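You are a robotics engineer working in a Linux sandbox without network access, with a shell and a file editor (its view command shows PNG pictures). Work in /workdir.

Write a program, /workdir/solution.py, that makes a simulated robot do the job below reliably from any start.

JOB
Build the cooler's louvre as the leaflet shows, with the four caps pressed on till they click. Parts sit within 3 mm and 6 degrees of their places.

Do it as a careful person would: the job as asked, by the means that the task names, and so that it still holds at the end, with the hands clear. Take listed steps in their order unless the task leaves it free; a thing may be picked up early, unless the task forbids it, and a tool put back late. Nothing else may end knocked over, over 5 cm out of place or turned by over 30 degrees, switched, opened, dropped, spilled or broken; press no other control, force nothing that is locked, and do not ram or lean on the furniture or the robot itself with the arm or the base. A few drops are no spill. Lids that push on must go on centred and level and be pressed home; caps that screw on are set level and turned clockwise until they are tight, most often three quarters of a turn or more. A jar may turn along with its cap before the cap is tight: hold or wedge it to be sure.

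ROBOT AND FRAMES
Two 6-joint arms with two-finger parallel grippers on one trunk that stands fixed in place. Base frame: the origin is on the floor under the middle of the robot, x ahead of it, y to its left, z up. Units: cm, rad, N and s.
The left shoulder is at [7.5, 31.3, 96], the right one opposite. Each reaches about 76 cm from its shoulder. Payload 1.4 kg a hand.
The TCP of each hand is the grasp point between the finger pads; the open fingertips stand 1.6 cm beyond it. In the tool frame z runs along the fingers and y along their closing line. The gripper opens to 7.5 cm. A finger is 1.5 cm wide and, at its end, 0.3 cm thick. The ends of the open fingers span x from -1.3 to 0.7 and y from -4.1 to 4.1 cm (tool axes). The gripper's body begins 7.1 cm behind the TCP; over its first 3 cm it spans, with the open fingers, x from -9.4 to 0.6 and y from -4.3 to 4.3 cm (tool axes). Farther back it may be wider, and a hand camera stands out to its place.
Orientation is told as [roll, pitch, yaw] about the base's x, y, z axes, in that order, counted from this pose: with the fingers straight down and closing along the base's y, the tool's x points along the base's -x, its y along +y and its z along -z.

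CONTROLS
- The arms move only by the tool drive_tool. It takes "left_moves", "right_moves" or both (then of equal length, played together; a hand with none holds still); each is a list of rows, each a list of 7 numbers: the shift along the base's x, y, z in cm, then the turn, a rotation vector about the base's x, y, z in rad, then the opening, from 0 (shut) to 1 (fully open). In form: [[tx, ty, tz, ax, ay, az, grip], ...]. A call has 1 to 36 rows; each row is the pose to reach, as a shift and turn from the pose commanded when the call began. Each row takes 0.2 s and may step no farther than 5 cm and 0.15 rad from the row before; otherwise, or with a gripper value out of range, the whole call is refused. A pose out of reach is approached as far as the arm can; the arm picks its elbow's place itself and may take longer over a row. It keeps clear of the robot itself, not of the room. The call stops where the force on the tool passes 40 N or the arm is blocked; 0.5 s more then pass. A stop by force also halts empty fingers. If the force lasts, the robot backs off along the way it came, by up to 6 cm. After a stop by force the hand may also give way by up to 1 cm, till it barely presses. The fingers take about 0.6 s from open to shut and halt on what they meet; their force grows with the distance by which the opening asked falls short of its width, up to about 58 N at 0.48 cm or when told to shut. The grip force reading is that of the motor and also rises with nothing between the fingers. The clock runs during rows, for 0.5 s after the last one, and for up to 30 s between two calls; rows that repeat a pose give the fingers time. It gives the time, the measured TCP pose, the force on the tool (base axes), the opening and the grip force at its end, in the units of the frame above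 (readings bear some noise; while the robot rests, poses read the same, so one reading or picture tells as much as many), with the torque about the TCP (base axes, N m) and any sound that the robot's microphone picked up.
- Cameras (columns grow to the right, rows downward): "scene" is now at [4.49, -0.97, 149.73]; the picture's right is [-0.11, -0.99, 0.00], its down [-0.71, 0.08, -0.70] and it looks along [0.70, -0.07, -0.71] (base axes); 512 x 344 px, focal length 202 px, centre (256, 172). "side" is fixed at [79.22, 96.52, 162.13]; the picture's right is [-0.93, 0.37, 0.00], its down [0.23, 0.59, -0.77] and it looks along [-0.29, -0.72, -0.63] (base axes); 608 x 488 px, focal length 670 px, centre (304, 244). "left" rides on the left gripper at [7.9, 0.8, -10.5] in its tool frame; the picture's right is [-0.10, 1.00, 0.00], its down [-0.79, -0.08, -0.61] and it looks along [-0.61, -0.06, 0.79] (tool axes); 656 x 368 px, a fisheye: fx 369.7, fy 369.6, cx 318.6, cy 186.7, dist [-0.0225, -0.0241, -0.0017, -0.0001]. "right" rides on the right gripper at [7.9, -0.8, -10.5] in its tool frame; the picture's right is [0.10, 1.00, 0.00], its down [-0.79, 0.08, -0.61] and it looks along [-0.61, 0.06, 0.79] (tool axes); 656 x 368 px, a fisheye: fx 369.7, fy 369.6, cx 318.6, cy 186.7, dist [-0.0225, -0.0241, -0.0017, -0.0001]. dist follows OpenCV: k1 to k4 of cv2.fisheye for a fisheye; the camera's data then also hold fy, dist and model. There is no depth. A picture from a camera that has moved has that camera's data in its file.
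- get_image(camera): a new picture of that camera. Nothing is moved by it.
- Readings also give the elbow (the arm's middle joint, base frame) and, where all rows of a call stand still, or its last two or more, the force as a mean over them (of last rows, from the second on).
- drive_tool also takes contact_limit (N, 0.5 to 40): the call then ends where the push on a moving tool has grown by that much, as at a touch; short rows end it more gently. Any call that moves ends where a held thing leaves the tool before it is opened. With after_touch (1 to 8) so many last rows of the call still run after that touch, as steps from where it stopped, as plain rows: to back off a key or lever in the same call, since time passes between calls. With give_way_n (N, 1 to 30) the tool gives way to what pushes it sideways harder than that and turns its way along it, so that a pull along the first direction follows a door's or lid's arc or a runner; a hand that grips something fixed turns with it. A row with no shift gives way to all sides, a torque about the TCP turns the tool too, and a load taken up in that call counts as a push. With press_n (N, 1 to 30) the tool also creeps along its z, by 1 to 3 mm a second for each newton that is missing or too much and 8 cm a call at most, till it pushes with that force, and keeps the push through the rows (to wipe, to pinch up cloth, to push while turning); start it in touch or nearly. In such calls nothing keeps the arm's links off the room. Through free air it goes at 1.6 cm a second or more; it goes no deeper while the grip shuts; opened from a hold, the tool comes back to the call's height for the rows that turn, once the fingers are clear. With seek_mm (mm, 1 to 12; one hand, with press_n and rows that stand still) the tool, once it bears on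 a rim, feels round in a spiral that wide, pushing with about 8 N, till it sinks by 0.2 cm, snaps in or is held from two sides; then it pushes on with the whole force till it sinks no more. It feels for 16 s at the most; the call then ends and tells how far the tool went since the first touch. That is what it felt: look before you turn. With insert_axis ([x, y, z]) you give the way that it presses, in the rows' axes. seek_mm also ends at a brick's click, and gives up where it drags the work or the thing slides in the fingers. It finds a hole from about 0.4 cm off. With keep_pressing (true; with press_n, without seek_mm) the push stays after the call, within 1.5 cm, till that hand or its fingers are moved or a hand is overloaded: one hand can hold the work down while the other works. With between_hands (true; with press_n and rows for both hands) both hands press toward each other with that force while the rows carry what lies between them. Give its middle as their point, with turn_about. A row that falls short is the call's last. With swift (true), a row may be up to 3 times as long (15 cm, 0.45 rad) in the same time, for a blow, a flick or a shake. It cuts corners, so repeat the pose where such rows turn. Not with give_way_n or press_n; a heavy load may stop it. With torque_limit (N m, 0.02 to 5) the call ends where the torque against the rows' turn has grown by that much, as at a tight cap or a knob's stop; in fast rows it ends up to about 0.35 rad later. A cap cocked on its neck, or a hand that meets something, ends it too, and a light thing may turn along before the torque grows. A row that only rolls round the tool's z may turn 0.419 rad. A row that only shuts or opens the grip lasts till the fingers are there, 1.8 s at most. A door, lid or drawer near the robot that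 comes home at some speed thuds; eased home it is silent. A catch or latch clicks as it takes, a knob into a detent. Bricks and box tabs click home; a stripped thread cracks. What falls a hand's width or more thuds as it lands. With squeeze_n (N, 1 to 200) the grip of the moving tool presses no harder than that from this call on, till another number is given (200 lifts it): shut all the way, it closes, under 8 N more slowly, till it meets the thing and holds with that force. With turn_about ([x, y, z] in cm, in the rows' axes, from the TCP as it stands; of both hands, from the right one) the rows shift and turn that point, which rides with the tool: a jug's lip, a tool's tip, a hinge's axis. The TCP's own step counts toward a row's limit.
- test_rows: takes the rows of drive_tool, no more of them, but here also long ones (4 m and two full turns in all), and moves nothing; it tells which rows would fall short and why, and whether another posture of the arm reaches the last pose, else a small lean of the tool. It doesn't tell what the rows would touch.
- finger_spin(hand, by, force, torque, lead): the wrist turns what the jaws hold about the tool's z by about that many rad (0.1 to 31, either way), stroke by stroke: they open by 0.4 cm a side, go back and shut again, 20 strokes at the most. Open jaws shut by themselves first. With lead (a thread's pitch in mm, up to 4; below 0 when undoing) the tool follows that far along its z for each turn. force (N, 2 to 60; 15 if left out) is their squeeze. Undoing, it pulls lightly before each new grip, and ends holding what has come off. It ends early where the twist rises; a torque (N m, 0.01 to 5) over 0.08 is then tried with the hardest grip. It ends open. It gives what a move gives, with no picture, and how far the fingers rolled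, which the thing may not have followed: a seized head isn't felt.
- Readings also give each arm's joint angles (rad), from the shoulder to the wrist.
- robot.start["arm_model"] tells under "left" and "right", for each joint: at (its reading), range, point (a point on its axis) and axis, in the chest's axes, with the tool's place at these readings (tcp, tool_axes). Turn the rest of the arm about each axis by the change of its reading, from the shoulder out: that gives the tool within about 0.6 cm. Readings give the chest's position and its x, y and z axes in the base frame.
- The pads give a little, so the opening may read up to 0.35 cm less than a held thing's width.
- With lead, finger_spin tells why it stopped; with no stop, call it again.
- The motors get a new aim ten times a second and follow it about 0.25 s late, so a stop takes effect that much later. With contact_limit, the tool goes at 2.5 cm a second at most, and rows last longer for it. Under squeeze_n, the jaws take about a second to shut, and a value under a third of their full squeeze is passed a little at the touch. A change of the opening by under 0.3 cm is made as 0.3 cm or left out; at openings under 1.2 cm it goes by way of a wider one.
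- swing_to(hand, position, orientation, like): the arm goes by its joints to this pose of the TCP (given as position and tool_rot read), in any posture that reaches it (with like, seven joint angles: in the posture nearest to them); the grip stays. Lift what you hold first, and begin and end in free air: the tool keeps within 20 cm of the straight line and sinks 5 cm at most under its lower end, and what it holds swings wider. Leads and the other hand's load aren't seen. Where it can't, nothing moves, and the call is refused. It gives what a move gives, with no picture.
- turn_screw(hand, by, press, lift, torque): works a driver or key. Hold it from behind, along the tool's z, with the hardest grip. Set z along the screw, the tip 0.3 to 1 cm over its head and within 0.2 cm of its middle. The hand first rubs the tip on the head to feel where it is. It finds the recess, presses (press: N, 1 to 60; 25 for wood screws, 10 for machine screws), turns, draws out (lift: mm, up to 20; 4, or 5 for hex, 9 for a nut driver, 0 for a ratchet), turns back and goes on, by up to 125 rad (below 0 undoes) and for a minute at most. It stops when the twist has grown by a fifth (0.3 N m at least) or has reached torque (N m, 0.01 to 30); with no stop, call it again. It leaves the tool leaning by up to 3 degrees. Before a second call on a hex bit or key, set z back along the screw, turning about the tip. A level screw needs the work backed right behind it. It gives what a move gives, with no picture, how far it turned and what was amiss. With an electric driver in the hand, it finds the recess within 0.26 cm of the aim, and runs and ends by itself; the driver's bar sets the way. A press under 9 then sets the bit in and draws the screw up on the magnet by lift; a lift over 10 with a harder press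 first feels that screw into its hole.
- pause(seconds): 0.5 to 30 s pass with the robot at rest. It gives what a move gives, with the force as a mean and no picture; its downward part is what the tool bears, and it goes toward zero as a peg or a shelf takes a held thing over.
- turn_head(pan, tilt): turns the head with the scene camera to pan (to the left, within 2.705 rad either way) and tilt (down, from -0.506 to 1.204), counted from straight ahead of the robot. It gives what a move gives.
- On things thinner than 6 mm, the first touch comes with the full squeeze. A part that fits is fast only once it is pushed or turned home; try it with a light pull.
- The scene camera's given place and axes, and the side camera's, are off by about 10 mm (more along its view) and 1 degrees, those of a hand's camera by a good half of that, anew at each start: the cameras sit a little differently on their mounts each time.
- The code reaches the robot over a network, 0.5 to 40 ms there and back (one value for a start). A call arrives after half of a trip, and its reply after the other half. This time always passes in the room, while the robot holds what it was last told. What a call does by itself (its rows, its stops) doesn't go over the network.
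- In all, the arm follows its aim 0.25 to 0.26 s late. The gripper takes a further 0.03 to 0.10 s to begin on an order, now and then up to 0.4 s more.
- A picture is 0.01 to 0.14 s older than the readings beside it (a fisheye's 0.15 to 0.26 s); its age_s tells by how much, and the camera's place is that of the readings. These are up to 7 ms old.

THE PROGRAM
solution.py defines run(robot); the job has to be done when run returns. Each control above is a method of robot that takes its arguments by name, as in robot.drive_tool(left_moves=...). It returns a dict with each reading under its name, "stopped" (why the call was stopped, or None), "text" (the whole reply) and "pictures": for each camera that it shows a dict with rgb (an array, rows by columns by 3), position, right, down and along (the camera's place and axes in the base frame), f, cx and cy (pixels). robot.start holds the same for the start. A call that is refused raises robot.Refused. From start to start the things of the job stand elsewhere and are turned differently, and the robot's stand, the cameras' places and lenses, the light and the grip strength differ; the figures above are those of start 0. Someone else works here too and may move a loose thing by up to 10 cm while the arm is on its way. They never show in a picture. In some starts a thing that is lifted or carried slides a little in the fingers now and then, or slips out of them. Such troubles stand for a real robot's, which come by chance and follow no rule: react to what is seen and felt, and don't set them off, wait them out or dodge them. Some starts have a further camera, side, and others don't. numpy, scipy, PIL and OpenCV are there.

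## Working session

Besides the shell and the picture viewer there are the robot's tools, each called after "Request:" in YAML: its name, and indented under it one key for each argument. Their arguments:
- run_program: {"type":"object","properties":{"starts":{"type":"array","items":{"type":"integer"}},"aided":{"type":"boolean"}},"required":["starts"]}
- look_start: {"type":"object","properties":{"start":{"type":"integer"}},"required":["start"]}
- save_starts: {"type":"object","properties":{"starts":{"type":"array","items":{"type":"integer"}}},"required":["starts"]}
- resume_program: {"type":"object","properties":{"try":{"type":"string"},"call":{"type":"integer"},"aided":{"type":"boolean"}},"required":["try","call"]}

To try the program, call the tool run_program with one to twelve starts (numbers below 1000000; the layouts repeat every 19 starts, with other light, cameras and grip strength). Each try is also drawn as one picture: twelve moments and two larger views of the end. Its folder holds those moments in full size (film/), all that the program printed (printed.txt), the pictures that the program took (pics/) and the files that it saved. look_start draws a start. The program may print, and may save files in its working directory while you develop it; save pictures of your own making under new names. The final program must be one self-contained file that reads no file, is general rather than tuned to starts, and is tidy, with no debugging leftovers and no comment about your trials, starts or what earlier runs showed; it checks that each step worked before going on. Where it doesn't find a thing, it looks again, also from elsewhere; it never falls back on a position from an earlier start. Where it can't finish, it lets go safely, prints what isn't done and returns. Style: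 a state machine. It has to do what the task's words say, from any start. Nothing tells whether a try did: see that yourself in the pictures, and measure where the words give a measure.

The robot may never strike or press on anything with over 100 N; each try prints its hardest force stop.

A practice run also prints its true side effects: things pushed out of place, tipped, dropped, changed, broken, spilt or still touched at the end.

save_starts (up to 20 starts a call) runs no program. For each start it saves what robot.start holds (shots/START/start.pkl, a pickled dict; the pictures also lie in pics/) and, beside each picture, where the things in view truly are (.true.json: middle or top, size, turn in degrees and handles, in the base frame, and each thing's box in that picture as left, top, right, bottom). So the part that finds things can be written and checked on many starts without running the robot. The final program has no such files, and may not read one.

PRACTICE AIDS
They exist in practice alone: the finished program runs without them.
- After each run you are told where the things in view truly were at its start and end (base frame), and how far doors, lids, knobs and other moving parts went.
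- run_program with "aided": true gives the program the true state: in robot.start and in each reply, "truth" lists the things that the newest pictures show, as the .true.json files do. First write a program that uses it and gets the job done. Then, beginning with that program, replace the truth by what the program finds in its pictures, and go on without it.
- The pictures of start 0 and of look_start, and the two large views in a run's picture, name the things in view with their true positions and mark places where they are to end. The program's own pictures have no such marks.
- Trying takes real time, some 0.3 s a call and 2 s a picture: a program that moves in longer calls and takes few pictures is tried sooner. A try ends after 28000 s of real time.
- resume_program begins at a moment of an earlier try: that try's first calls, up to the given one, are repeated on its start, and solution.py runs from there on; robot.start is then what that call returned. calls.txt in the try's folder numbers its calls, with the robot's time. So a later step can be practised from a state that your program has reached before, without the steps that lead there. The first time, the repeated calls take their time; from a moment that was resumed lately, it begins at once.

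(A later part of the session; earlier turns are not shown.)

```bash
cd /workdir && cat src/h_world.py src/i_find.py
```

```text
# ---------------------------------------------------------------- what is where

CAMERA_SIGMA = np.array([0.3, 0.3, 0.3, 0.012, 0.012, 0.012])
AT_REST = np.array([0.4, 0.4, 0.08, 0.006, 0.006, 0.02])
ASKEW = np.array([0.5, 0.5, 0.2, 0.015, 0.04, 0.04])
IN_HAND = np.array([0.15, 0.15, 0.15, 0.03, 0.03, 0.03])
LET_GO = np.array([0.1, 0.1, 0.15, 0.015, 0.03, 0.01])
CAP_IN_HAND = np.array([0.15, 0.15, 0.15, 0.012, 0.012, 0.012])
ROUND = np.array([1, 1, 1, 1, 1, 1e-3])                                       # a cap's turn doesn't matter
LANDMARK = {FRAME: 1.0, VANE: 0.2, LINK_BAR: 0.3, STRIP: 0.5, CAP: 0.3}       # how far a seated part is trusted


class Thing:
    """T is its pose; while a hand holds it, grip is its pose in the tool's axes."""

    def __init__(self, kind, T, place=None):
        self.kind, self._T, self.place = kind, T, place
        self.hand = self.grip = None
        self.misses = 0

    @property
    def T(self):
        return self.hand.T @ self.grip if self.hand else self._T

    @T.setter
    def T(self, T):
        if self.hand:
            self.grip = inv(self.hand.T) @ T
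        self._T = T

    @property
    def seated(self):
        return getattr(self.place, "seat", False)

    def held_by(self, hand):
        T = self.T
        if self.hand:
            self.hand.load = None
        self.hand = hand
        if hand:
            hand.load = self
        self.T = T


class Observation:
    """Fits the frame and the loose things (thing: sigma) to pictures that were taken together."""

    def __init__(self, world, views, loose, anchored=True, wide=1.0):
        self.world, self.views, self.loose = world, views, list(loose)
        self.shown = [t for t in world.things if t.kind.shape] + [t for t in loose if t not in world.things]
        self.poses = {thing: thing.T for thing in self.shown}
        self.landmarks = [t for t in self.shown if t is world.frame or t.seated and t not in loose]
        self.tools = {hand: hand.T for hand in world.hands}
        doubts = [sigma * (ROUND if thing.kind is CAP else 1) for thing, sigma in loose.items()]
        self.sigma = np.concatenate([CAMERA_SIGMA * wide] * len(views) + doubts)
        x = np.zeros(len(self.sigma))
        self.anchors = set()
        for n in range(len(views) if anchored and world.frame else 0):
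            x = self._anchor(x, n)
        self.fit, self.plainness = None, -np.inf
        self._try(self._homed(x, 0))
        for attempt in range(6 * bool(loose)):
            self._try(self._homed(x, attempt) if attempt else x)
            if all(quality > 0.7 or points < 25 for quality, points in (self.seen(t, [v]) for t in loose for v in views)):
                break
        for n, thing in enumerate(self.loose, len(views)):
            shift = self._lengthwise(thing) if len(views) > 1 and thing.kind is not CAP else 0
            if np.linalg.norm(shift) > 0.12:
                x = self.fit.x.copy()
                x[6 * n:6 * n + 3] += shift
                self.sigma[6 * n:6 * n + 3] += 2 * np.abs(shift)
                self._try(x, 0.0)
        self.x = self.fit.x

    def _homed(self, x, seed):
        """x with each loose thing brought roughly onto the pictures; with a seed, from a chance pose near its own."""
        for n, thing in enumerate(self.loose, len(self.views)):
            sigma, used = self._block(n), {(view, thing) for view in self.views}
            if not (self.anchors or thing.hand):
                sigma[6 * n:6 * n + 6] = np.hypot(sigma[6 * n:6 * n + 6], self.sigma[:6])
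            if seed:
                x, sigma = x + sigma * np.random.default_rng(seed).standard_normal(len(x)), 0.5 * sigma
            x = home_in(lambda y: self.scene(y, used), x, sigma, 1500 if seed else 4000)
        return x

    def _try(self, x, gain=0.03):
        """Fits from x on; the new fit is kept if the loose things show more plainly by it."""
        before, used = self.fit, self.anchors | {(view, thing) for view in self.views for thing in self.loose}
        self.fit = Fit(lambda y: self.scene(y, used), self.sigma, x)
        strain = ((self.fit.x / self.sigma)[6 * len(self.views):] ** 2).sum()
        plainness = sum(self.seen(thing)[0] + 0.3 * self.colour(thing) for thing in self.loose) - 0.004 * strain
        self.tries = getattr(self, "tries", []) + [(plainness, self.fit.x)]  #D
        if plainness > self.plainness + gain:
            self.plainness = plainness
        else:
            self.fit = before

    def _lengthwise(self, thing):
        """How far along its length a long thing lies from its fit, as told by its ends."""
        shifts = span(1.8, 0.04)
        score = sum(sight.ends_score(self.fit.sights, thing.kind.axis, shifts) for sight in self.sights_of(thing))
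        plain = score.max() > 1.15 * score[len(shifts) // 2] + 6
        return plain * shifts[np.argmax(score)] * thing.kind.axis

    def sights_of(self, thing):
        return [sight for sight in self.fit.sights if sight.used and sight.key[1] is thing]

    def _block(self, n):
        return self.sigma * (np.arange(len(self.sigma)) // 6 == n)

    def _anchor(self, x, n):
        """Sets one camera by the frame and what sits in it, if enough of them shows."""
        used = {(self.views[n], thing) for thing in self.landmarks}
        sights = self.scene(x, used)
        if sum(len(sight.outline(sights)[0]) for sight in sights if sight.used) < 90:
            return x
        block = np.eye(len(x))[6 * n:6 * n + 6]
        rest, best = x - block.T @ block @ x, None
        for scale in (1, 3):
            found = home_in(lambda y: self.scene(y, used), x, self._block(n) * scale, 4000 * scale)
            fit = Fit(lambda y: self.scene(rest + y @ block, used), self.sigma[:6] * scale, block @ found, (5, 4, 3))
            best = max(fit, best or fit, key=lambda fit: fit.quality)
            if best.quality > 0.58:
                break
        if best.quality < 0.42:
            return x
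        self.anchors |= used
        return rest + best.x @ block

    def tool(self, view, x=None):
        n = self.views.index(view)
        return view.tool @ nudge((self.x if x is None else x)[6 * n:6 * n + 6])

    def pose(self, thing, x=None):
        x = self.x if x is None else x
        T = self.poses[thing]
        for view in self.views:
            if thing.hand is view.hand:
                T = self.tool(view, x) @ thing.grip
        if thing in self.loose:
            n, pivot = len(self.views) + self.loose.index(thing), 0.75 * thing.kind.hull[-1, 2] * EZ
            T = T @ pose(pivot) @ nudge(x[6 * n:6 * n + 6]) @ pose(-pivot)
        return T

    def scene(self, x, used):
        sights = []
        placed = {thing: self.pose(thing, x) for thing in self.shown}
        tools = {**self.tools, **{view.hand: self.tool(view, x) for view in self.views}}
        for view in self.views:
            back = inv(self.tool(view, x) @ view.hand.mount)
            for thing, T in placed.items():
                look = (None, LANDMARK[thing.kind]) if thing in self.landmarks else (thing.kind.colour, 1.0)
                sights.append(Sight(view.picture, thing.kind.shape, back @ T, (view, thing) in used, 0.03, *look))
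                sights[-1].key = view, thing
            sights += view.gripper()
            other = self.world.other(view.hand)
            if view.joints is view.hand.joints:
                sights += gripper_sights(view.picture, back @ tools[other], other.width)
                sights.append(Sight(view.picture, BODY_SHAPE, back @ tools[other], False, 0.2))
        return sights

    def seen(self, thing, views=None):
        """The share of a thing's visible edges that were found, and how many edge points are visible."""
        pick = [getattr(s, "key", None) in [(view, thing) for view in views or self.views] for s in self.fit.sights]
        count = self.fit.count[pick].sum()
        return self.fit.match[pick] @ self.fit.count[pick] / max(count, 1), count

    def colour(self, thing, halo=0.0):
        """How well the thing's inside shows its colour; with halo, a ring of that radius about its middle."""
        values = [[]]
        for sight in self.sights_of(thing):
            points = sight.shape.core
            if halo:
                middle = points.mean(0)
                points = Shape.circle(middle, inv(sight.T)[:3, 3] - middle, halo, np.arange(24) * np.pi / 12)[0]
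            points = points[sight.in_view(points, self.fit.sights)]
            if len(points):
                values.append(sight.picture.sample(sight.picture.likeness(thing.kind.colour), sight.pixels(points)))
        values = np.concatenate(values)
        return values.mean() if len(values) else 0.0

    def shows(self, thing):
        """Whether the thing is plainly there where it was fitted: by edges and colour, or, as colours
        tell little in shade, by its edges alone if it was expected there."""
        (quality, points), colour = self.seen(thing), self.colour(thing)
        plain = quality > 0.45 and colour - (2.5 * self.colour(thing, 1.8) if thing.kind is CAP else 0) > 0.4
        expected = quality > 0.55 and thing in self.world.things and (thing.kind is not CAP or colour > 0.4)
        return points > 25 and (plain or expected)

    def adopt(self, things=None):
        """Takes the fitted poses as the truth about the hands and these things."""
        found = {thing: self.pose(thing) for thing in (self.loose if things is None else things)}
        for n, view in enumerate(self.views):
            hand, T = view.hand, self.tool(view)
            if self.seen(self.world.frame, [view])[1] > 150 and self.seen(self.world.frame, [view])[0] > 0.45:
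                hand.model.learn(hand.side, view.joints, T, self.fit.covariance[6 * n:6 * n + 6, 6 * n:6 * n + 6])
            if view.joints is hand.joints:
                hand.residual = inv(hand.pose_at(hand.joints)) @ T
        for thing, T in found.items():
            thing.T = T


class World:
    def __init__(self, robot):
        model = ArmModel()
        self.hands = [Hand(robot, side, model) for side in ("left", "right")]
        self.things, self.lost, self.frame, self.bench = [], [], None, None

    @property
    def table(self):
        return self.frame.T[2, 3] - BOARD

    def all(self, kind):
        return [thing for thing in self.things if thing.kind is kind]

    def forget(self, thing):
        """Strikes out a thing that is not where it was thought to be."""
        thing.held_by(None)
        self.things.remove(thing)
        self.lost.append(thing)

    def other(self, hand):
        return self.hands[hand is self.hands[0]]

    def resting(self, kind, place, yaw):
        return level([place[0], place[1], self.table + kind.foot], yaw)


# ---------------------------------------------------------------- finding things on the table

CELL = 0.4
MAP_X, MAP_Y = np.arange(22, 88, CELL), np.arange(-80, 76, CELL)
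FRAME_BLOCK = Shape([box((-13.7, -8.5, 0), (13.7, 8.5, 4.2))], pitch=9)
ROUGH = np.array([0.8, 0.8, 0.25, 0.01, 0.01, 0.04])
FALLEN_STRIP = [pose(-STRIP.foot * EZ), pose((0, 0.5, 0.7), about(0, np.pi / 2))]      # off its rest, or on its side


def top_view(views, colour, height, frame=None):
    """The pictures' likeness to a colour, laid on a level plane, and which cells they show (past the frame, if given)."""
    cells = grid(MAP_X, MAP_Y, [height]).reshape(len(MAP_X), len(MAP_Y), 3)
    total, weight = np.zeros((2,) + cells.shape[:2], np.float32)
    for view in views:
        seen = apply(inv(view.camera), cells)
        pixels = view.picture.project(seen)
        shown = (view.free(pixels) & (seen[..., 2] > 1)) * (30 / np.linalg.norm(seen, axis=-1)) ** 3
        if frame:
            back = inv(frame.T)
            shown *= ~FRAME_BLOCK.hides(apply(back, view.camera[:3, 3]), apply(back, cells.reshape(-1, 3)), 0.0).reshape(shown.shape)
        total += shown * view.picture.sample(view.picture.likeness(colour), pixels)
        weight += shown
    return total / np.maximum(weight, 1e-6), np.float32(weight > 0.03)


def on_map(image, points):
    cells = np.round((points[..., :2] - [MAP_X[0], MAP_Y[0]]) / CELL).astype(int)
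    i, j = np.moveaxis(np.clip(cells, 0, np.array(image.shape) - 1), -1, 0)
    return image[i, j]


def mean_under(image, kernel):
    return cv2.filter2D(image, -1, np.float32(kernel / np.abs(kernel).sum()), borderType=cv2.BORDER_CONSTANT)


def peaks(score, size, step, count, least):
    """The best places and turns by score(u, v), a map for a window whose cells lie at (u, v)."""
    steps, yaws = span(size, CELL), np.arange(0, np.pi, step)
    scores = [score(*(grid(steps, steps) @ turn(EZ * yaw)[:2, :2]).T.reshape(2, len(steps), -1)) for yaw in yaws]
    best, which = np.max(scores, 0), np.argmax(scores, 0)
    tops = np.argwhere((best == ndimage.maximum_filter(best, 7)) & (best > least))
    return [(np.array([MAP_X[i], MAP_Y[j]]), yaws[which[i, j]]) for i, j in tops[np.argsort(-best[tuple(tops.T)])[:count]]]


def patches(views, colour, height, half, count, wall=99.0, rim=(1.0, 2.4), step=3 * DEG, within=1):
    """The likeliest places and turns of a rectangle (half sizes) that stands out from a rim around it."""
    likeness, shown = top_view(views, colour, height)

    def score(u, v):
        out = np.maximum(np.abs(u) - half[0], np.abs(v) - half[1])
        apart = np.maximum(out, -out - wall)
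        inner, outer = (mean_under(likeness * shown, mask) * (1 + slack) / (mean_under(shown, mask) + slack)
                        for mask, slack in ((1.0 * (apart <= 0), 0.5), (1.0 * (apart > rim[0]) * (apart < rim[1]), 0.05)))
        return (inner - outer) * within

    return peaks(score, np.hypot(*half) + rim[1], step, count, 0.15)


class Bench:
    """Maps of the table top: how far each cell lies within its edge, and how high the leaflet stands there."""

    def __init__(self, world, views):
        def largest(mask):
            labels = ndimage.label(mask)[0]
            return labels == np.argmax(np.bincount(labels.ravel(), minlength=2)[1:]) + 1

        def rounded(mask, operation, size):
            disc = cv2.getStructuringElement(cv2.MORPH_ELLIPSE, (int(size / CELL) | 1,) * 2)
            return cv2.morphologyEx(np.uint8(mask), operation, disc) > 0

        self.away = world.frame.T[:3, 1] * np.sign(world.frame.T[0, 1])
        wood = np.prod(top_view(views, "wood", world.table), 0)
        white = np.prod(top_view(views, "white", world.table, world.frame), 0)
        cells = grid(MAP_X, MAP_Y, [world.table]).reshape(len(MAP_X), len(MAP_Y), 3)
        along, across, _ = np.moveaxis(apply(inv(world.frame.T), cells), -1, 0)
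        behind = (across * np.sign(world.frame.T[0, 1]) > 10) & (np.abs(along) < 45)
        card = largest(rounded(rounded(white > 0.5, cv2.MORPH_CLOSE, 3) & behind, cv2.MORPH_OPEN, 5))
        card = rounded(card, cv2.MORPH_CLOSE, 15)
        self.leaflet = (ndimage.distance_transform_edt(~card) - ndimage.distance_transform_edt(card)) * CELL
        jig = (np.abs(along) < 16) & (np.abs(across - 2 * np.sign(world.frame.T[0, 1])) < 13)
        top = rounded(rounded(wood > 0.4, cv2.MORPH_OPEN, 1.5) | jig | card, cv2.MORPH_CLOSE, 7)
        self.inside = ndimage.distance_transform_edt(largest(ndimage.binary_fill_holes(top))) * CELL

    def off_leaflet(self, points, table):
        """About the distance of points from the leaflet, which leans away from its foot."""
        return on_map(self.leaflet, points - 0.3 * (points[..., 2:] - table) * self.away)


def best_views(world, views, kind, T, count):
    """The views that show most of a thing there, and largest."""
    def worth(view):
        seen = apply(inv(view.camera) @ T, kind.skin)
        free = view.free(view.picture.project(seen)) & (seen[:, 2] > 1)
        for thing in world.things:
            if thing.kind.shape and thing.kind is not kind and free.any():
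                free[free] = ~Sight(view.picture, thing.kind.shape, inv(view.camera) @ thing.T).hides(seen[free])
        return free.mean() ** 2 / np.linalg.norm(seen.mean(0))

    worths = np.array([worth(view) for view in views])
    return [views[n] for n in np.argsort(-worths)[:count] if worths[n] > 0.3 * worths.max()]


def match(view, kind, members, guess, sigma, tries):
    """Fits a rigid group of things of one kind to a picture; gives the fit and the group's pose."""
    hidden = view.gripper()

    def scene(x):
        T = inv(view.camera) @ guess @ nudge(x)
        return [Sight(view.picture, kind.shape, T @ member) for member in members] + hidden

    fit = Fit(scene, 2 * sigma, home_in(scene, np.zeros(6), sigma, tries), reaches=(8, 6, 5, 4, 3, 2, 2, 1.5))
    return fit, guess @ nudge(fit.x)


def find_frame(world, views):
    """Looks for the frame in one hand's pictures, and sets that arm's model by it."""
    height = world.table if world.frame else TABLE_GUESS
    sigma = np.array([1.2, 1.2, 1.0, 0.04, 0.04, 0.04])
    for place, yaw in patches(views, "grey", height + 2.5, (13.4, 8.6), 6, wall=2.6, rim=(1.2, 3.0)):
        guess = level([*place, height + BOARD], yaw)
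        for view in best_views(world, views, FRAME, guess, 2):
            fit, T = match(view, FRAME, [np.eye(4)], guess, sigma, 20000)
            if fit.count[0] < 300 or fit.quality < 0.58:
                continue
            if world.frame is None:
                world.frame = Thing(FRAME, level(T[:3, 3], wrap(yaw_of(T) + np.pi / 2, np.pi) - np.pi / 2))
                world.things.append(world.frame)
            if T[:3, 0] @ world.frame.T[:3, 0] < 0:
                T = T @ HALF_TURN
            view.hand.model.learn(view.hand.side, view.joints, world.frame.T @ inv(T) @ view.tool, np.zeros((6, 6)))
            return True
    return False


def anchor(world, views):
    """Sets each picture's place by the frame where it shows, else by the arm's model."""
    for view in views:
        view.tool = view.hand.pose_at(view.joints)
        seen = Observation(world, [view], {})
        seen.adopt()
        view.tool = seen.tool(view)


def find_stand(world, views, slots, old=None):
    """The pose of the stand, near the old one if given, by the vanes at those places along it; None if it is not seen."""
    members = [pose(x * EX) for x in slots]
    middle, half = np.mean(slots), np.ptp(slots) / 2 + 1.4
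    white = np.prod(top_view(views, "cream", world.table + 3.2), 0)
    cells, heading = grid(MAP_X, MAP_Y, [world.table]), yaw_of(old.T) if old else 0.0
    within = (world.bench.leaflet.ravel() > 3) & (FRAME.distance(apply(inv(world.frame.T), cells)) > 3)
    if old:
        within &= np.linalg.norm(cells - apply(old.T, middle * EX), axis=1) < 13

    def stripes(u, v):
        window = (np.abs(u) < half) * (np.abs(v) < 6.6)
        waves = (mean_under(white, window * f(2 * np.pi * u / 2.8)) for f in (np.cos, np.sin))
        return np.hypot(*waves) * within.reshape(white.shape)

    def fitted(view, guess, scale):
        fit, T = match(view, VANE, members, guess, scale * np.array([1.0, 0.8, 0.25, 0.01, 0.01, 0.05]), int(3000 * scale))
        return fit.match.sum() / len(slots) * (fit.count.sum() > 80 * len(slots)), T

    best, found = 0.55, None
    for place, yaw in peaks(stripes, np.hypot(half, 6.6), 3 * DEG, 5, 0.02):
        guess = world.resting(VANE, place, heading + wrap(yaw - heading, np.pi)) @ pose(-middle * EX)
        for view in best_views(world, views, STAND, guess, 2):
            quality, T = fitted(view, guess, 1.0)
            while quality > 0.35:
                beside = max((fitted(view, T @ pose(s * 2.8 * EX), 0.15) for s in SIDES), key=lambda pair: pair[0])
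                if beside[0] <= quality:
                    break
                quality, T = beside
            note("  stand", T[:2, 3], quality)  #D
            if quality > best:
                best, found = quality + 0.05, world.resting(STAND, T[:3, 3], yaw_of(T))
    return found


def guesses(world, views, kind):
    """Poses at which a missing thing of a kind may lie."""
    within = (world.bench.inside > 0.8) & (world.bench.leaflet > -0.5)
    if kind is VANE:
        racks = [stand.T @ pose(VANE.foot * EZ) for stand in world.all(STAND)] + [world.frame.T @ pose(HANG * EZ)]
        return [rack @ pose(x * EX) for rack in racks for x in SLOTS]
    if kind is CAP:
        places = [p for view in views for p in patches([view], "black", world.table + 0.8, (0.7, 0.7), 12, step=4, within=within)]
    else:
        places = patches(views, kind.colour, world.table + kind.foot + 1.0, (kind.hull[-1, 0], 0.9), 6, within=within)
    fallen = FALLEN_STRIP if kind is STRIP and any(thing.kind is STRIP for thing in world.lost) else []
    return [world.resting(kind, place, yaw) @ way for place, yaw in places for way in [np.eye(4)] + fallen]


def find_loose(world, views, kind, count):
    """Up to count things of a kind that are not yet known, the plainest first."""
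    found, tried = {}, []
    for guess in guesses(world, views, kind):
        thing = Thing(kind, guess)
        if any(np.linalg.norm(guess - T) < 0.8 for T in tried) or not plausible(world, thing):
            continue
        tried.append(guess)
        chosen = best_views(world, views, kind, guess, 3 if kind is CAP else 2)
        if len(chosen) < (2 if kind is CAP else 1):
            continue
        seen = Observation(world, chosen, {thing: ASKEW if kind is VANE else ROUGH}, anchored=False, wide=0.4)
        thing.T = slid(guess, seen.pose(thing))
        quality, points = seen.seen(thing)
        thing.misses = sum(t.kind is kind and gap(t.T, thing.T) < 1.5 for t in world.lost)
        plainness = quality + 0.3 * seen.colour(thing) - 0.15 * thing.misses
        note("  try", kind.name, guess[:3, 3], guess[2, 2], seen.pose(thing)[:3, 3], quality, points, plainness) if world.lost else 0  #D
        astray = kind is VANE and abs((inv(guess) @ thing.T)[0, 3]) > 0.8
        if seen.shows(thing) and points > 80 and plainness > 0.6 and not astray:
            found[thing] = plainness
            tried.append(thing.T)
            thing.note = f"q{quality:.2f}/{points} c{seen.colour(thing):.2f}"  #D
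    kept = []
    for thing in sorted(found, key=found.get, reverse=True):
        kept += [thing] * plausible(world, thing, kept)
    return kept[:count]


def plausible(world, thing, others=()):
    """Whether a thing would be within the arms' range and in nothing else."""
    middle = thing.kind.hull.mean(0)
    if min(np.linalg.norm(thing.T[:2, 3] - base[:2]) for base in BASES.values()) > 80:
        return False
    spine = apply(thing.T, middle * np.array([[1, 1, 1], [1, 1, 1.8]]))
    return all(other.kind.distance(apply(inv(other.T), spine)).min() > 0.45
               for other in (*world.things, *others) if other.kind is not REST)
```

```bash
cd /workdir && cat src/j_plan.py src/j_sweep.py
```

```text
# ---------------------------------------------------------------- keeping clear

def finger_points():
    depths = np.r_[np.arange(1.6, -2.6, -0.5), np.arange(-3.0, -6.1, -0.6)]
    backs, thicks = (np.interp(-depths, -FINGER[:, 0], FINGER[:, k]) for k in (1, 2))
    return np.vstack([np.vstack([grid(np.linspace(back, FRONT, int((FRONT - back) / (0.7 if z > -3 else 1.4)) + 2), [0, thick], [z]),
                                 grid([FRONT], np.arange(0.6, thick, 0.6), [z])])
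                      for z, back, thick in zip(depths, backs, thicks)])


FINGER_POINTS = finger_points()
CARRIAGE_POINTS = np.vstack([grid([FRONT], span(4.2, 0.7), [-5.9, -6.6, -7.3, -8.0]), grid([-0.3], span(4.2, 0.7), [-5.9])])
BODY_BALLS = np.vstack([grid(np.linspace(-8.6, -0.2, 5), np.linspace(-3.5, 3.5, 5), [-7.9, -9.4], [1.0]),
                        grid([-9.3, 0.5], [-4.2, 4.2], [-7.2], [0.2]), grid([-4.4], [0], [-12, -15, -18], [4.0]),
                        [(2.0, 0, -12.5, 1.5), (4.8, 0.4, -12.5, 1.5), (8.4, 0.8, -12.6, 1.85), (7.9, 0.8, -10.6, 1.0)]])
PARKING = (-25, 27, 99, 0)
FAR = 4.0                               # distances beyond this are all alike
EASY, HARD = 2.5, 4.0                   # costs of a grip


def hand_balls(hand, width, loaded=False):
    """Balls (middle and radius, in the tool's axes) that make up a hand, and its load."""
    points = [(FINGER_POINTS + EY * width / 2) * [1, s, 1] for s in SIDES] + [CARRIAGE_POINTS]
    if loaded and hand.load:
        points.append(apply(hand.load.grip, hand.load.kind.skin))
    body = BODY_BALLS * [1, 1 if hand.side == "left" else -1, 1, 1]
    return np.vstack([body, np.pad(np.vstack(points), ((0, 0), (0, 1)))])


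def clearance(world, tools, balls, skip=(), sunk=0.0):
    """For each pose of the tool, the least distance from its balls to the table (as if sunk) and what stands on it."""
    points, radii = apply(tools, balls[:, :3]), balls[:, 3]
    apart = np.minimum(points[..., 2] - world.table + sunk, world.bench.off_leaflet(points, world.table))
    for thing in world.things:
        if not thing.hand and thing not in skip:
            local, hull = apply(inv(thing.T), points), thing.kind.hull
            near = np.maximum(hull[0] - local, local - hull[-1]).max(-1) - radii < FAR
            if near.any():
                apart[near] = np.minimum(apart[near], thing.kind.distance(local[near]))
    return np.minimum((apart - radii).min(-1), FAR)


def arm_balls(hand, joints, width):
    """Middles and radii of balls along a whole arm, for each row of joints."""
    balls = hand_balls(hand, width, True)
    balls = np.vstack([balls[:len(BODY_BALLS)], balls[len(BODY_BALLS)::5]])
    bones = hand.model.bones(hand.side, joints)
    along = np.concatenate([np.linspace(bones[:, k], bones[:, k + 1], n, axis=1) for k, n in enumerate((5, 7, 3))], 1)
    return np.concatenate([along, apply(hand.pose_at(joints), balls[:, :3])], 1), np.r_[np.full(15, 4.5), balls[:, 3]]


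def arms_apart(hand, joints, width, other, other_joints):
    """For each row of joints, the distance to the other arm in any of its postures."""
    points, radii = arm_balls(hand, joints, width)
    others, other_radii = arm_balls(other, np.atleast_2d(other_joints), other.width)
    gaps = cdist(points.reshape(-1, 3), others.reshape(-1, 3)) - np.tile(other_radii, len(others))
    return (gaps.min(1).reshape(len(joints), -1) - radii).min(1)


def lookout(hand, heading, radius, height, tilt):
    """A pose by its heading (positive toward the other arm), radius, height and outward tilt."""
    rot = about(2, heading * DEG * (1 if hand.side == "right" else -1))
    T = pose(BASES[hand.side] * [1, 1, 0] + rot @ [radius, 0, height], rot @ about(1, -tilt * DEG) @ DOWN)
    return hand.pose_at(inverse(hand.side, T)[0])


def route(world, hand, T, width):
    """Joint stations by which a hand gets to T with the most room, and by how much that room falls short."""
    def raised(T, rise, back):
        inward = unit((BASES[hand.side] - T[:3, 3]) * [1, 1, 0])
        return np.clip(hand.joints_for(shifted(T, rise * EZ + back * inward))[0], LOWEST + [0, 0, 0.3, 0.1, 0.1, 0.1], HIGHEST - 0.1)

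    other, balls = world.other(hand), hand_balls(hand, width, True)
    start, goal = hand.T, hand.joints_for(T)[0]
    detours = [[]] + [[raised(end, rise, back) for end in ends]
                      for rise, back in ((4, 0), (8, 1), (13, 3), (8, 10), (16, 12)) for ends in ([T], [start], [start, T])]
    aside = hand.joints_for(lookout(hand, *PARKING))[0]
    detours += [[aside], [raised(start, 8, 10), aside, raised(T, 8, 10)]]
    best = -np.inf, []
    for via in detours:
        stations = np.array([hand.joints, *via, goal])
        joints = np.vstack([np.linspace(a, b, int(np.abs(b - a) @ [22, 22, 14, 9, 9, 6]) + 2) for a, b in zip(stations, stations[1:])])
        tools = hand.pose_at(joints)
        room = np.min([clearance(world, tools, balls), arms_apart(hand, joints, width, other, other.joints) - 3.5,
                       off_trunk(forward(hand.side, joints))], axis=0)
        wanted = [room[k] - 0.3 + 0.25 * np.linalg.norm(tools[:, :3, 3] - tools[k, :3, 3], axis=1) for k in (0, -1)]
        spare = (room - np.minimum(np.minimum(*wanted), 2.5)).min()
        if spare > best[0] + 0.05:
            best = spare, via
        if spare >= 0:
            break
    return best[1], -best[0]


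# ---------------------------------------------------------------- grips

class Grip:
    """A way to hold a thing: T is the tool's pose in its axes, with the fingers' lowest point at `tip`.

    width: the width held; opening: the opening on the way there; release: how high over its seat it is let go;
    way: the tool's shift, in its own axes, for each cm that it rises from the grip, at a slant from the vertical;
    dip: how much lower it aims as the fingers shut."""

    def __init__(self, tip, yaw, lean, tilt, width, opening, cost, release=0.0, slant=0.0, dip=0.0):
        rot = about(1, -tilt * DEG) @ DOWN
        ends = np.array([(FRONT, 0, 1.6), (-0.6, 0, 1.6), (-1.3, 0, 1.3)]) @ rot.T
        place = [-(rot @ [tilt / 85, 0, 1.6])[0], 0, -ends[:, 2].min()]
        self.T = pose(tip, about(2, yaw * DEG) @ about(0, lean * DEG)) @ pose(place, rot)
        self.width, self.opening, self.cost = width, opening, cost
        self.release, self.lean, self.dip = release, lean, dip
        self.way = self.T[:3, :3].T @ about(2, yaw * DEG) @ [0, -np.tan(slant * DEG), 1]


def turns(count):
    return np.array([level((0, 0, 0), 2 * np.pi * k / count) for k in range(count)])


def leaning_cap_grip(lean, tilt):
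    """For a cap at the end of the arm's reach: one fingertip on the table beside it, the other high on its wall."""
    sin, cos = np.sin(abs(lean) * DEG), np.cos(lean * DEG)
    opening = 1.95 * cos + 1.4 * sin + 0.35
    tip = (0.12, -np.sign(lean) * (1.15 - opening / 2 * cos), 0.22 + opening / 2 * sin)
    return Grip(tip, 0, lean, tilt, 1.6, opening, 3 + (lean / 10) ** 2, dip=0.55)


class Handling:
    """How a kind of thing is held and set in.

    alike: the turns that leave it the same; above: how high over a grip the fingertips are free of it;
    entry: how high over its seat it is lined up; drop: how far it comes straight down to there;
    marks: its points that have to meet the seat, within the tolerance; slack: how far along it a grip may be off."""

    def __init__(self, grips, alike, above, entry, drop, marks, tolerance, slack=0.0):
        self.grips, self.alike, self.above, self.entry, self.drop = grips, alike, above, entry, drop
        self.marks, self.tolerance, self.slack = np.array(marks, float), tolerance, slack


HANDLING = {
    VANE: Handling([Grip((0, -back, 1.5), 90, 0, tilt, 0.3, 2.0, abs(tilt - 25) / 25 + abs(back - 2.6) / 2)
                    for back in (2.6, 3.6, -2.6) for tilt in range(-10, 51, 5)],
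                   turns(2), 2.6, 2.7, 1.5, [(0, s * 6.6, 0) for s in SIDES], 0.06, slack=0.5),
    LINK_BAR: Handling([Grip((0, 0.2, 2.8), 90, 0, tilt, 1.9, 3.6, abs(tilt - 25) / 25) for tilt in range(-10, 51, 5)],
                       turns(2), 2.4, 1.1, 2.6, [(s * 9.8, 0, 0) for s in SIDES], 0.04),
    STRIP: Handling([Grip((x, 0, 0.25), 0, 0, tilt, 1.4, 3.0, abs(tilt) / 40 + abs(x) / 4, 0.5)
                     for x in span(5.6, 1.4) for tilt in range(-30, 31, 10)] +
                    [Grip((x, s * 0.41, -0.09), 0, s * 35, tilt, 1.72, 2.7, 0.8 + abs(tilt) / 30 + abs(x) / 4, 1.2, s * 27, 0.15)
                     for x in span(5.6, 1.4) for s in SIDES for tilt in range(-30, 31, 10)],
                    np.vstack([turns(2), turns(2) @ pose(EZ, about(0, np.pi))]), 2.0, 2.5, 1.0, [(s * POST, 0, 0) for s in SIDES], 0.04, slack=0.2),
    CAP: Handling([Grip((0, 0, 0.45 + tilt / 250), 0, 0, tilt, 1.6, 3.2, abs(tilt - 20) / 25, 0.6)
                   for tilt in (*range(0, 50, 5), 48, 51, 54)] +
                  [leaning_cap_grip(s * lean, tilt) for s in SIDES for lean in (10, 20) for tilt in range(42, 61, 2)],
                  turns(72), 1.8, 1.5, 1.0, [(0, 0, 0)], 0.035)}


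class Place:
    """Where a thing can be set down: one of the frame's seats, or a spot to leave it for a while."""

    def __init__(self, kind, T, seat=False):
        self.kind, self.T, self.seat = kind, T, seat


def lying_at(place, things):
    return [thing for thing in things if gap(thing.T, place.T) < 2.2]


def stances(world, hand, kind, T, grips, skip, putting=None):
    """For each grip of a thing at T, to be taken or put there: the cost (inf where it can't be had) and its best turn."""
    alike = HANDLING[kind].alike
    costs = np.full((len(grips), len(alike)), np.inf)
    for grip, cost in zip(grips, costs):
        seating = putting is not None and putting.seat
        if kind is CAP and grip.lean and seating:
            continue
        tools = shifted(T @ alike @ grip.T, seating * grip.release * EZ)
        joints, room = hand.joints_for(tools)
        room = np.minimum(room, hand.joints_for(shifted(tools, 5 * EZ))[1] + 0.3)
        reaching = 2 * ramp(room, 3.0, 0.4) ** 2 + 4 * ramp(room, 0.7, 0.15) + 0.3 * (joints[:, 4:] ** 2).sum(1)
        able = np.nonzero(room > 0.15)[0]
        able = able[::len(able) // 20 + 1]
        if len(able):
            balls = hand_balls(hand, grip.opening if putting is None else grip.width + 0.9)
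            free = np.minimum(*(clearance(world, shifted(tools[able], rise * EZ), balls, skip) for rise in (0, 1.5)))
            cost[able] = np.where(free > 0.1, reaching[able] + 2 * ramp(free, 1.0, 0.1) ** 2, np.inf)
    return costs.min(1), alike[costs.argmin(1)]


class Move:
    """A hand takes a thing, turned by `taken` to suit the arm, with a grip, and carries it to a place."""

    def __init__(self, cost, hand, thing, grip, taken, place, sweeps=False):
        self.cost, self.hand, self.thing, self.grip, self.taken, self.place = cost, hand, thing, grip, taken, place
        self.sweeps, self.origin = sweeps, None


class Planner:
    """Finds the cheapest way to bring one of some things to a place, at once or by way of a spot."""

    def __init__(self, world, shunned):
        self.world, self.shunned, self.known = world, shunned, {}

    def stances(self, hand, what, putting=False):
        """`what` is a thing or a place."""
        key = hand, what, putting
            grips = HANDLING[what.kind].grips
            skip = lying_at(what, self.world.all(what.kind)) if putting else [what]
            self.known[key] = stances(self.world, hand, what.kind, what.T, grips, skip, what if putting else None)

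    def costs(self, hand, kind):
        return np.array([grip.cost + 1.5 * self.shunned.count((hand, grip)) for grip in HANDLING[kind].grips])

    def direct(self, thing, place):
        grips, moves = HANDLING[thing.kind].grips, []
        for hand in self.world.hands:
            taking, taken = self.stances(hand, thing)
            if np.isfinite(taking).any():
                costs = taking + self.stances(hand, place, True)[0] + self.costs(hand, thing.kind)
                n = np.argmin(costs)
                moves.append(Move(costs[n], hand, thing, grips[n], taken[n], place))
        return cheapest(moves)

    def by_way_of(self, things, spots, place):
        """The first of two moves."""
        moves = []
        for spot in spots:
            first = cheapest([self.direct(thing, spot) for thing in things])
            second = first and self.direct(spot, place)
            if second:
                first.cost += second.cost + (0.3 if spot.seat else 2)
                moves.append(first)
        return cheapest(moves)

    def sweeping(self, cap):
        """A move that takes a loose strip, to sweep a cap with, and puts it back."""
        grips, ways, moves = HANDLING[STRIP].grips, lanes(self.world, cap), []
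        for strip in self.world.all(STRIP):
            for hand in self.world.hands * (not strip.seated):
                taking, taken = self.stances(hand, strip)
                stroke = best_stroke(self.world, hand, strip, cap, ways, np.array([grip.T for grip in grips]), taking + self.costs(hand, STRIP))
                if stroke:
                    moves.append(Move(stroke.cost, hand, strip, grips[stroke.hold], taken[stroke.hold], Place(STRIP, strip.T), True))
                    moves[-1].stroke = stroke  #D
        return cheapest(moves)


def cheapest(moves):
    return min((move for move in moves if move and np.isfinite(move.cost)), key=lambda move: move.cost, default=None)


def elbow_room(world, kind, T, skip=()):
    """How far a thing at T would stand from the table's edge and from all else."""
    points = apply(T, kind.skin)
    if kind is CAP:
        points = T[:3, 3] + 0.8 * (turns(16)[:, :3, 0] + EZ / 2)
    return min(on_map(world.bench.inside, points).min(), on_map(world.bench.leaflet, points).min(),
               *(t.kind.distance(apply(inv(t.T), points)).min() for t in world.things if not t.hand and t not in skip))


def rest_spots(world):
    return [Place(STRIP, rest.T @ pose([0, s * 2.7, STRIP.foot])) for rest in world.all(REST) for s in SIDES]


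def table_spots(world, kind, most=14):
    """Free places on the table between the arms, the roomiest first and well apart."""
    rooms = {}
    for x, y, yaw in grid(np.arange(32, 62, 1.5), span(36, 2), [0] if kind is CAP else np.arange(4) * np.pi / 4):
        T = world.resting(kind, (x, y), yaw)
        room = elbow_room(world, kind, T)
        if room > 2.0:
            rooms[Place(kind, T)] = min(room, 5.0) - abs(y) / 15 - abs(x - 44) / 15
    spots = []
    for spot in sorted(rooms, key=rooms.get, reverse=True):
        if len(spots) < most and all(np.linalg.norm(step_of(inv(spot.T) @ s.T) * [1, 1, 1, 6, 6, 6]) > 3.5 for s in spots):
            spots.append(spot)
    return spots


# ---------------------------------------------------------------- where to watch from

WATCH_TURNS = np.array([about(2, yaw * DEG) @ about(1, -tilt * DEG) @ about(2, roll * DEG) @ DOWN
                        for yaw, tilt, roll in grid(span(120, 15), np.arange(-20, 71, 10), span(90, 30))])
WATCH_BEARING = unit(np.array([-0.42, 0.0, 1.0]))       # in the tool's axes, between the picture's edge and the fingers


def sharpness(lines, axis, ends):
    """What cameras tell of a thing's place, by their lines of sight: much across its axis, less (ends) along it."""
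    across = unit(np.cross(lines, axis))
    along = np.cross(unit(lines), across)
    outer = across[..., None] * across[..., None, :] + ends * along[..., None] * along[..., None, :]
    return outer / (lines ** 2).sum(-1)[..., None, None]


def hidden(world, hand, tool, thing):
    """Whether other things hide much of a thing from a hand's camera, with the tool at that pose."""
    eye, points = apply(tool, hand.mount[:3, 3]), apply(thing.T, thing.kind.shape.core)
    return np.any([other.kind.shape.hides(apply(inv(other.T), eye), apply(inv(other.T), points), 0.1)
                   for other in world.things if other.kind.shape and other is not thing], 0).mean() > 0.3


def watching_pose(world, hand, points, work=None):
    """A pose from which a hand's camera sees the points well. If the other hand is to carry its load
    through the poses `work`: across that hand's line of sight, and clear of it."""
    middle, other = points.mean(0), world.other(hand)
    worker = work is not None and other
    busy = worker.joints_for(work)[0] if worker else other.joints
    tools = np.vstack([poses(middle - WATCH_TURNS @ (hand.mount[:3, 3] + distance * WATCH_BEARING), WATCH_TURNS)
                       for distance in (21, 25, 30, 36, 45, 55)] + [hand.T[None]])
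    joints, room = hand.joints_for(tools)
    eyes = apply(tools, hand.mount[None, :3, 3])[:, 0]
    worth = ramp(unit(eyes - middle)[:, 2], 0.15, 0.4) * np.exp(-0.1 * (joints[:, 4:] ** 2).sum(1)) * (room > 1.0)
    hiding = [(FRAME.shape, world.frame.T)]
    if worker:
        axis = (work[0] @ worker.load.grip)[:3, :3] @ worker.load.kind.axis
        told = sharpness(middle - eyes, axis, 0.4) + sharpness(middle - apply(work[0], worker.mount[:3, 3]), axis, 0.04)
        worth /= np.sqrt(np.diagonal(np.linalg.inv(told + 1e-7 * np.eye(3)), axis1=1, axis2=2) @ [1, 1, 0.3])
        hiding += [(shape, work[0] @ pose(EY * s * worker.width / 2)) for s, shape in zip(SIDES, FINGER_SHAPES)]
        hiding += [(CARRIAGE_SHAPE, work[0]), (BODY_SHAPE, work[0])]
    else:
        worth /= np.linalg.norm(middle - eyes, axis=1)
        hiding += [(t.kind.shape, t.T) for t in world.things
                   if t.kind in (STRIP, LINK_BAR) and t.kind.distance(apply(inv(t.T), middle[None]))[0] > 0.3]
    worth[-1] *= 1.15
    best, found, balls = 0.0, None, hand_balls(hand, FULL)
    for n in np.argsort(-worth)[:900]:
        if worth[n] <= best:
            break
        seen = apply(inv(tools[n] @ hand.mount), points)
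        free = hand.first_view.free(hand.first_view.picture.project(seen)) & (seen[:, 2] > 1)
        free &= (world.bench.off_leaflet(np.linspace(eyes[n], points, 20, endpoint=False), world.table) > 0).all(0)
        for shape, place in hiding:
            free &= ~shape.hides(apply(inv(place), eyes[n]), apply(inv(place), points), 0.0)
        if worth[n] * free.mean() ** 1.5 > best and clearance(world, tools[n:n + 1], balls)[0] > 3 \
                and arms_apart(hand, joints[n:n + 1], FULL, other, busy)[0] > 8 and route(world, hand, tools[n], FULL)[1] < 0.3:
            best, found = worth[n] * free.mean() ** 1.5, tools[n]
    return found


# ---------------------------------------------------------------- sweeping a cap to where it can be taken

RUN_IN, SKIM = 1.8, 0.35                # how far behind the cap a stroke begins, and how high over the table it goes


def plough(heading, slope, roll):
    """The pose of a sloping strip whose low end touches a cap at the origin to push it along x, and the width that pushes."""
    rot = about(2, heading * DEG) @ about(1, slope * DEG) @ about(0, roll * DEG)
    edges = grid(np.arange(13, 8, -0.1), [-0.7, 0.7], [0, 1]) @ rot.T
    floor = edges[:, 2].min() - SKIM
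    low = edges[edges[:, 2] < floor + 1.5]
    return pose((-0.8 - low[:, 0].max(), -low[:, 1].mean(), -floor), rot), np.ptp(low[:, 1])


PLOUGHS, PLOUGH_WIDTHS = map(np.array, zip(*(
    (T @ end, width) for angles in (*grid([90, -90], [20, 30, 45, 60, 75], range(0, 360, 90)), *grid([0], [20, 35, 50, 70], [0, 180]))
    for T, width in [plough(*angles)] for end in turns(2))))
STRIP_BALLS = grid(span(13, 0.5), [-0.7, 0.7], [0, 1], [0])


def taking_cost(world, cap, T):
    """How hard it is for the better hand to take a cap that stands at T."""
    grips = [grip for grip in HANDLING[CAP].grips if not grip.lean][3::2]
    return min((stances(world, hand, CAP, T, grips, [cap])[0] + [grip.cost for grip in grips]).min() for hand in world.hands)


def lanes(world, cap):
    """Straight free ways along which a cap gets to a better place: cost, start (with x along the way) and length."""
    found, wanted = [], min(elbow_room(world, CAP, cap.T, [cap]) - 0.15, 1.0)
    for heading in yaw_of(world.frame.T) + np.arange(24) * 15 * DEG:
        start, ways = level(cap.T[:3, 3], heading), []
        for length in np.arange(1.5, 20, 1.5):
            T = shifted(cap.T, length * start[:3, 0])
            if elbow_room(world, CAP, T, [cap]) < wanted or ways and min(ways)[0] < 1.3 + length / 10:
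                break
            ways += [(taking_cost(world, cap, T) + length / 10, length)] * int(length > 2)
        found += [(cost, start, length) for cost, length in sorted(ways)[:2] if cost - length / 10 < EASY + 1]
    return sorted(found, key=lambda lane: lane[0])


class Stroke:
    """A strip, in the pose `plough` on a lane, pushes a cap along it by `length`; `hold` numbers the grip."""

    def __init__(self, cost, cap, lane, length, plough, hold):
        self.cost, self.cap, self.lane, self.length, self.plough, self.hold = cost, cap, lane, length, plough, hold


def best_stroke(world, hand, strip, cap, lanes, holds, costs):
    """The best stroke along one of the lanes, with the tool at one of the poses `holds` in the strip's axes."""
    best, able, balls = None, np.nonzero(np.isfinite(costs))[0], hand_balls(hand, 1.7)
    for cost, lane, length in lanes * bool(len(able)):
        steps = np.linspace(-RUN_IN, length, int(length / 1.5) + 3)
        strips = np.array([lane @ pose(step * EX) for step in steps])[:, None] @ PLOUGHS
        free = clearance(world, strips, STRIP_BALLS, [strip, cap], FAR).min(0)
        tools = strips[:, :, None] @ holds[able]
        joints, room = hand.joints_for(np.array([shifted(tools[k], rise * EZ) for k in (0, -1) for rise in (0, LIFT)]))
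        total = (3 * ramp(room, 4.0, 1.0) ** 2 + 0.3 * (joints[..., 4:] ** 2).sum(-1)).max(0) + cost + costs[able]
        total += np.linalg.norm(tools[0, ..., :3, 3] - cap.T[:3, 3], axis=-1) / 12
        total += (3 / PLOUGH_WIDTHS + 3 * ramp(free, 1.5, 0.3) ** 2)[:, None]
        total[(room.min(0) < 1.0) | (free < 0.3)[:, None]] = np.inf
        for n, k in np.transpose(np.unravel_index(np.argsort(total, axis=None)[:25], total.shape)):
            if total[n, k] >= (best.cost if best else np.inf):
                break
            apart = clearance(world, tools[:, n, k], balls, [strip]).min()
            if apart > 0.8:
                best = cheapest([best, Stroke(total[n, k] + 3 * ramp(apart, 2.5, 0.8) ** 2, cap, lane, length, PLOUGHS[n], able[k])])
    return best
```

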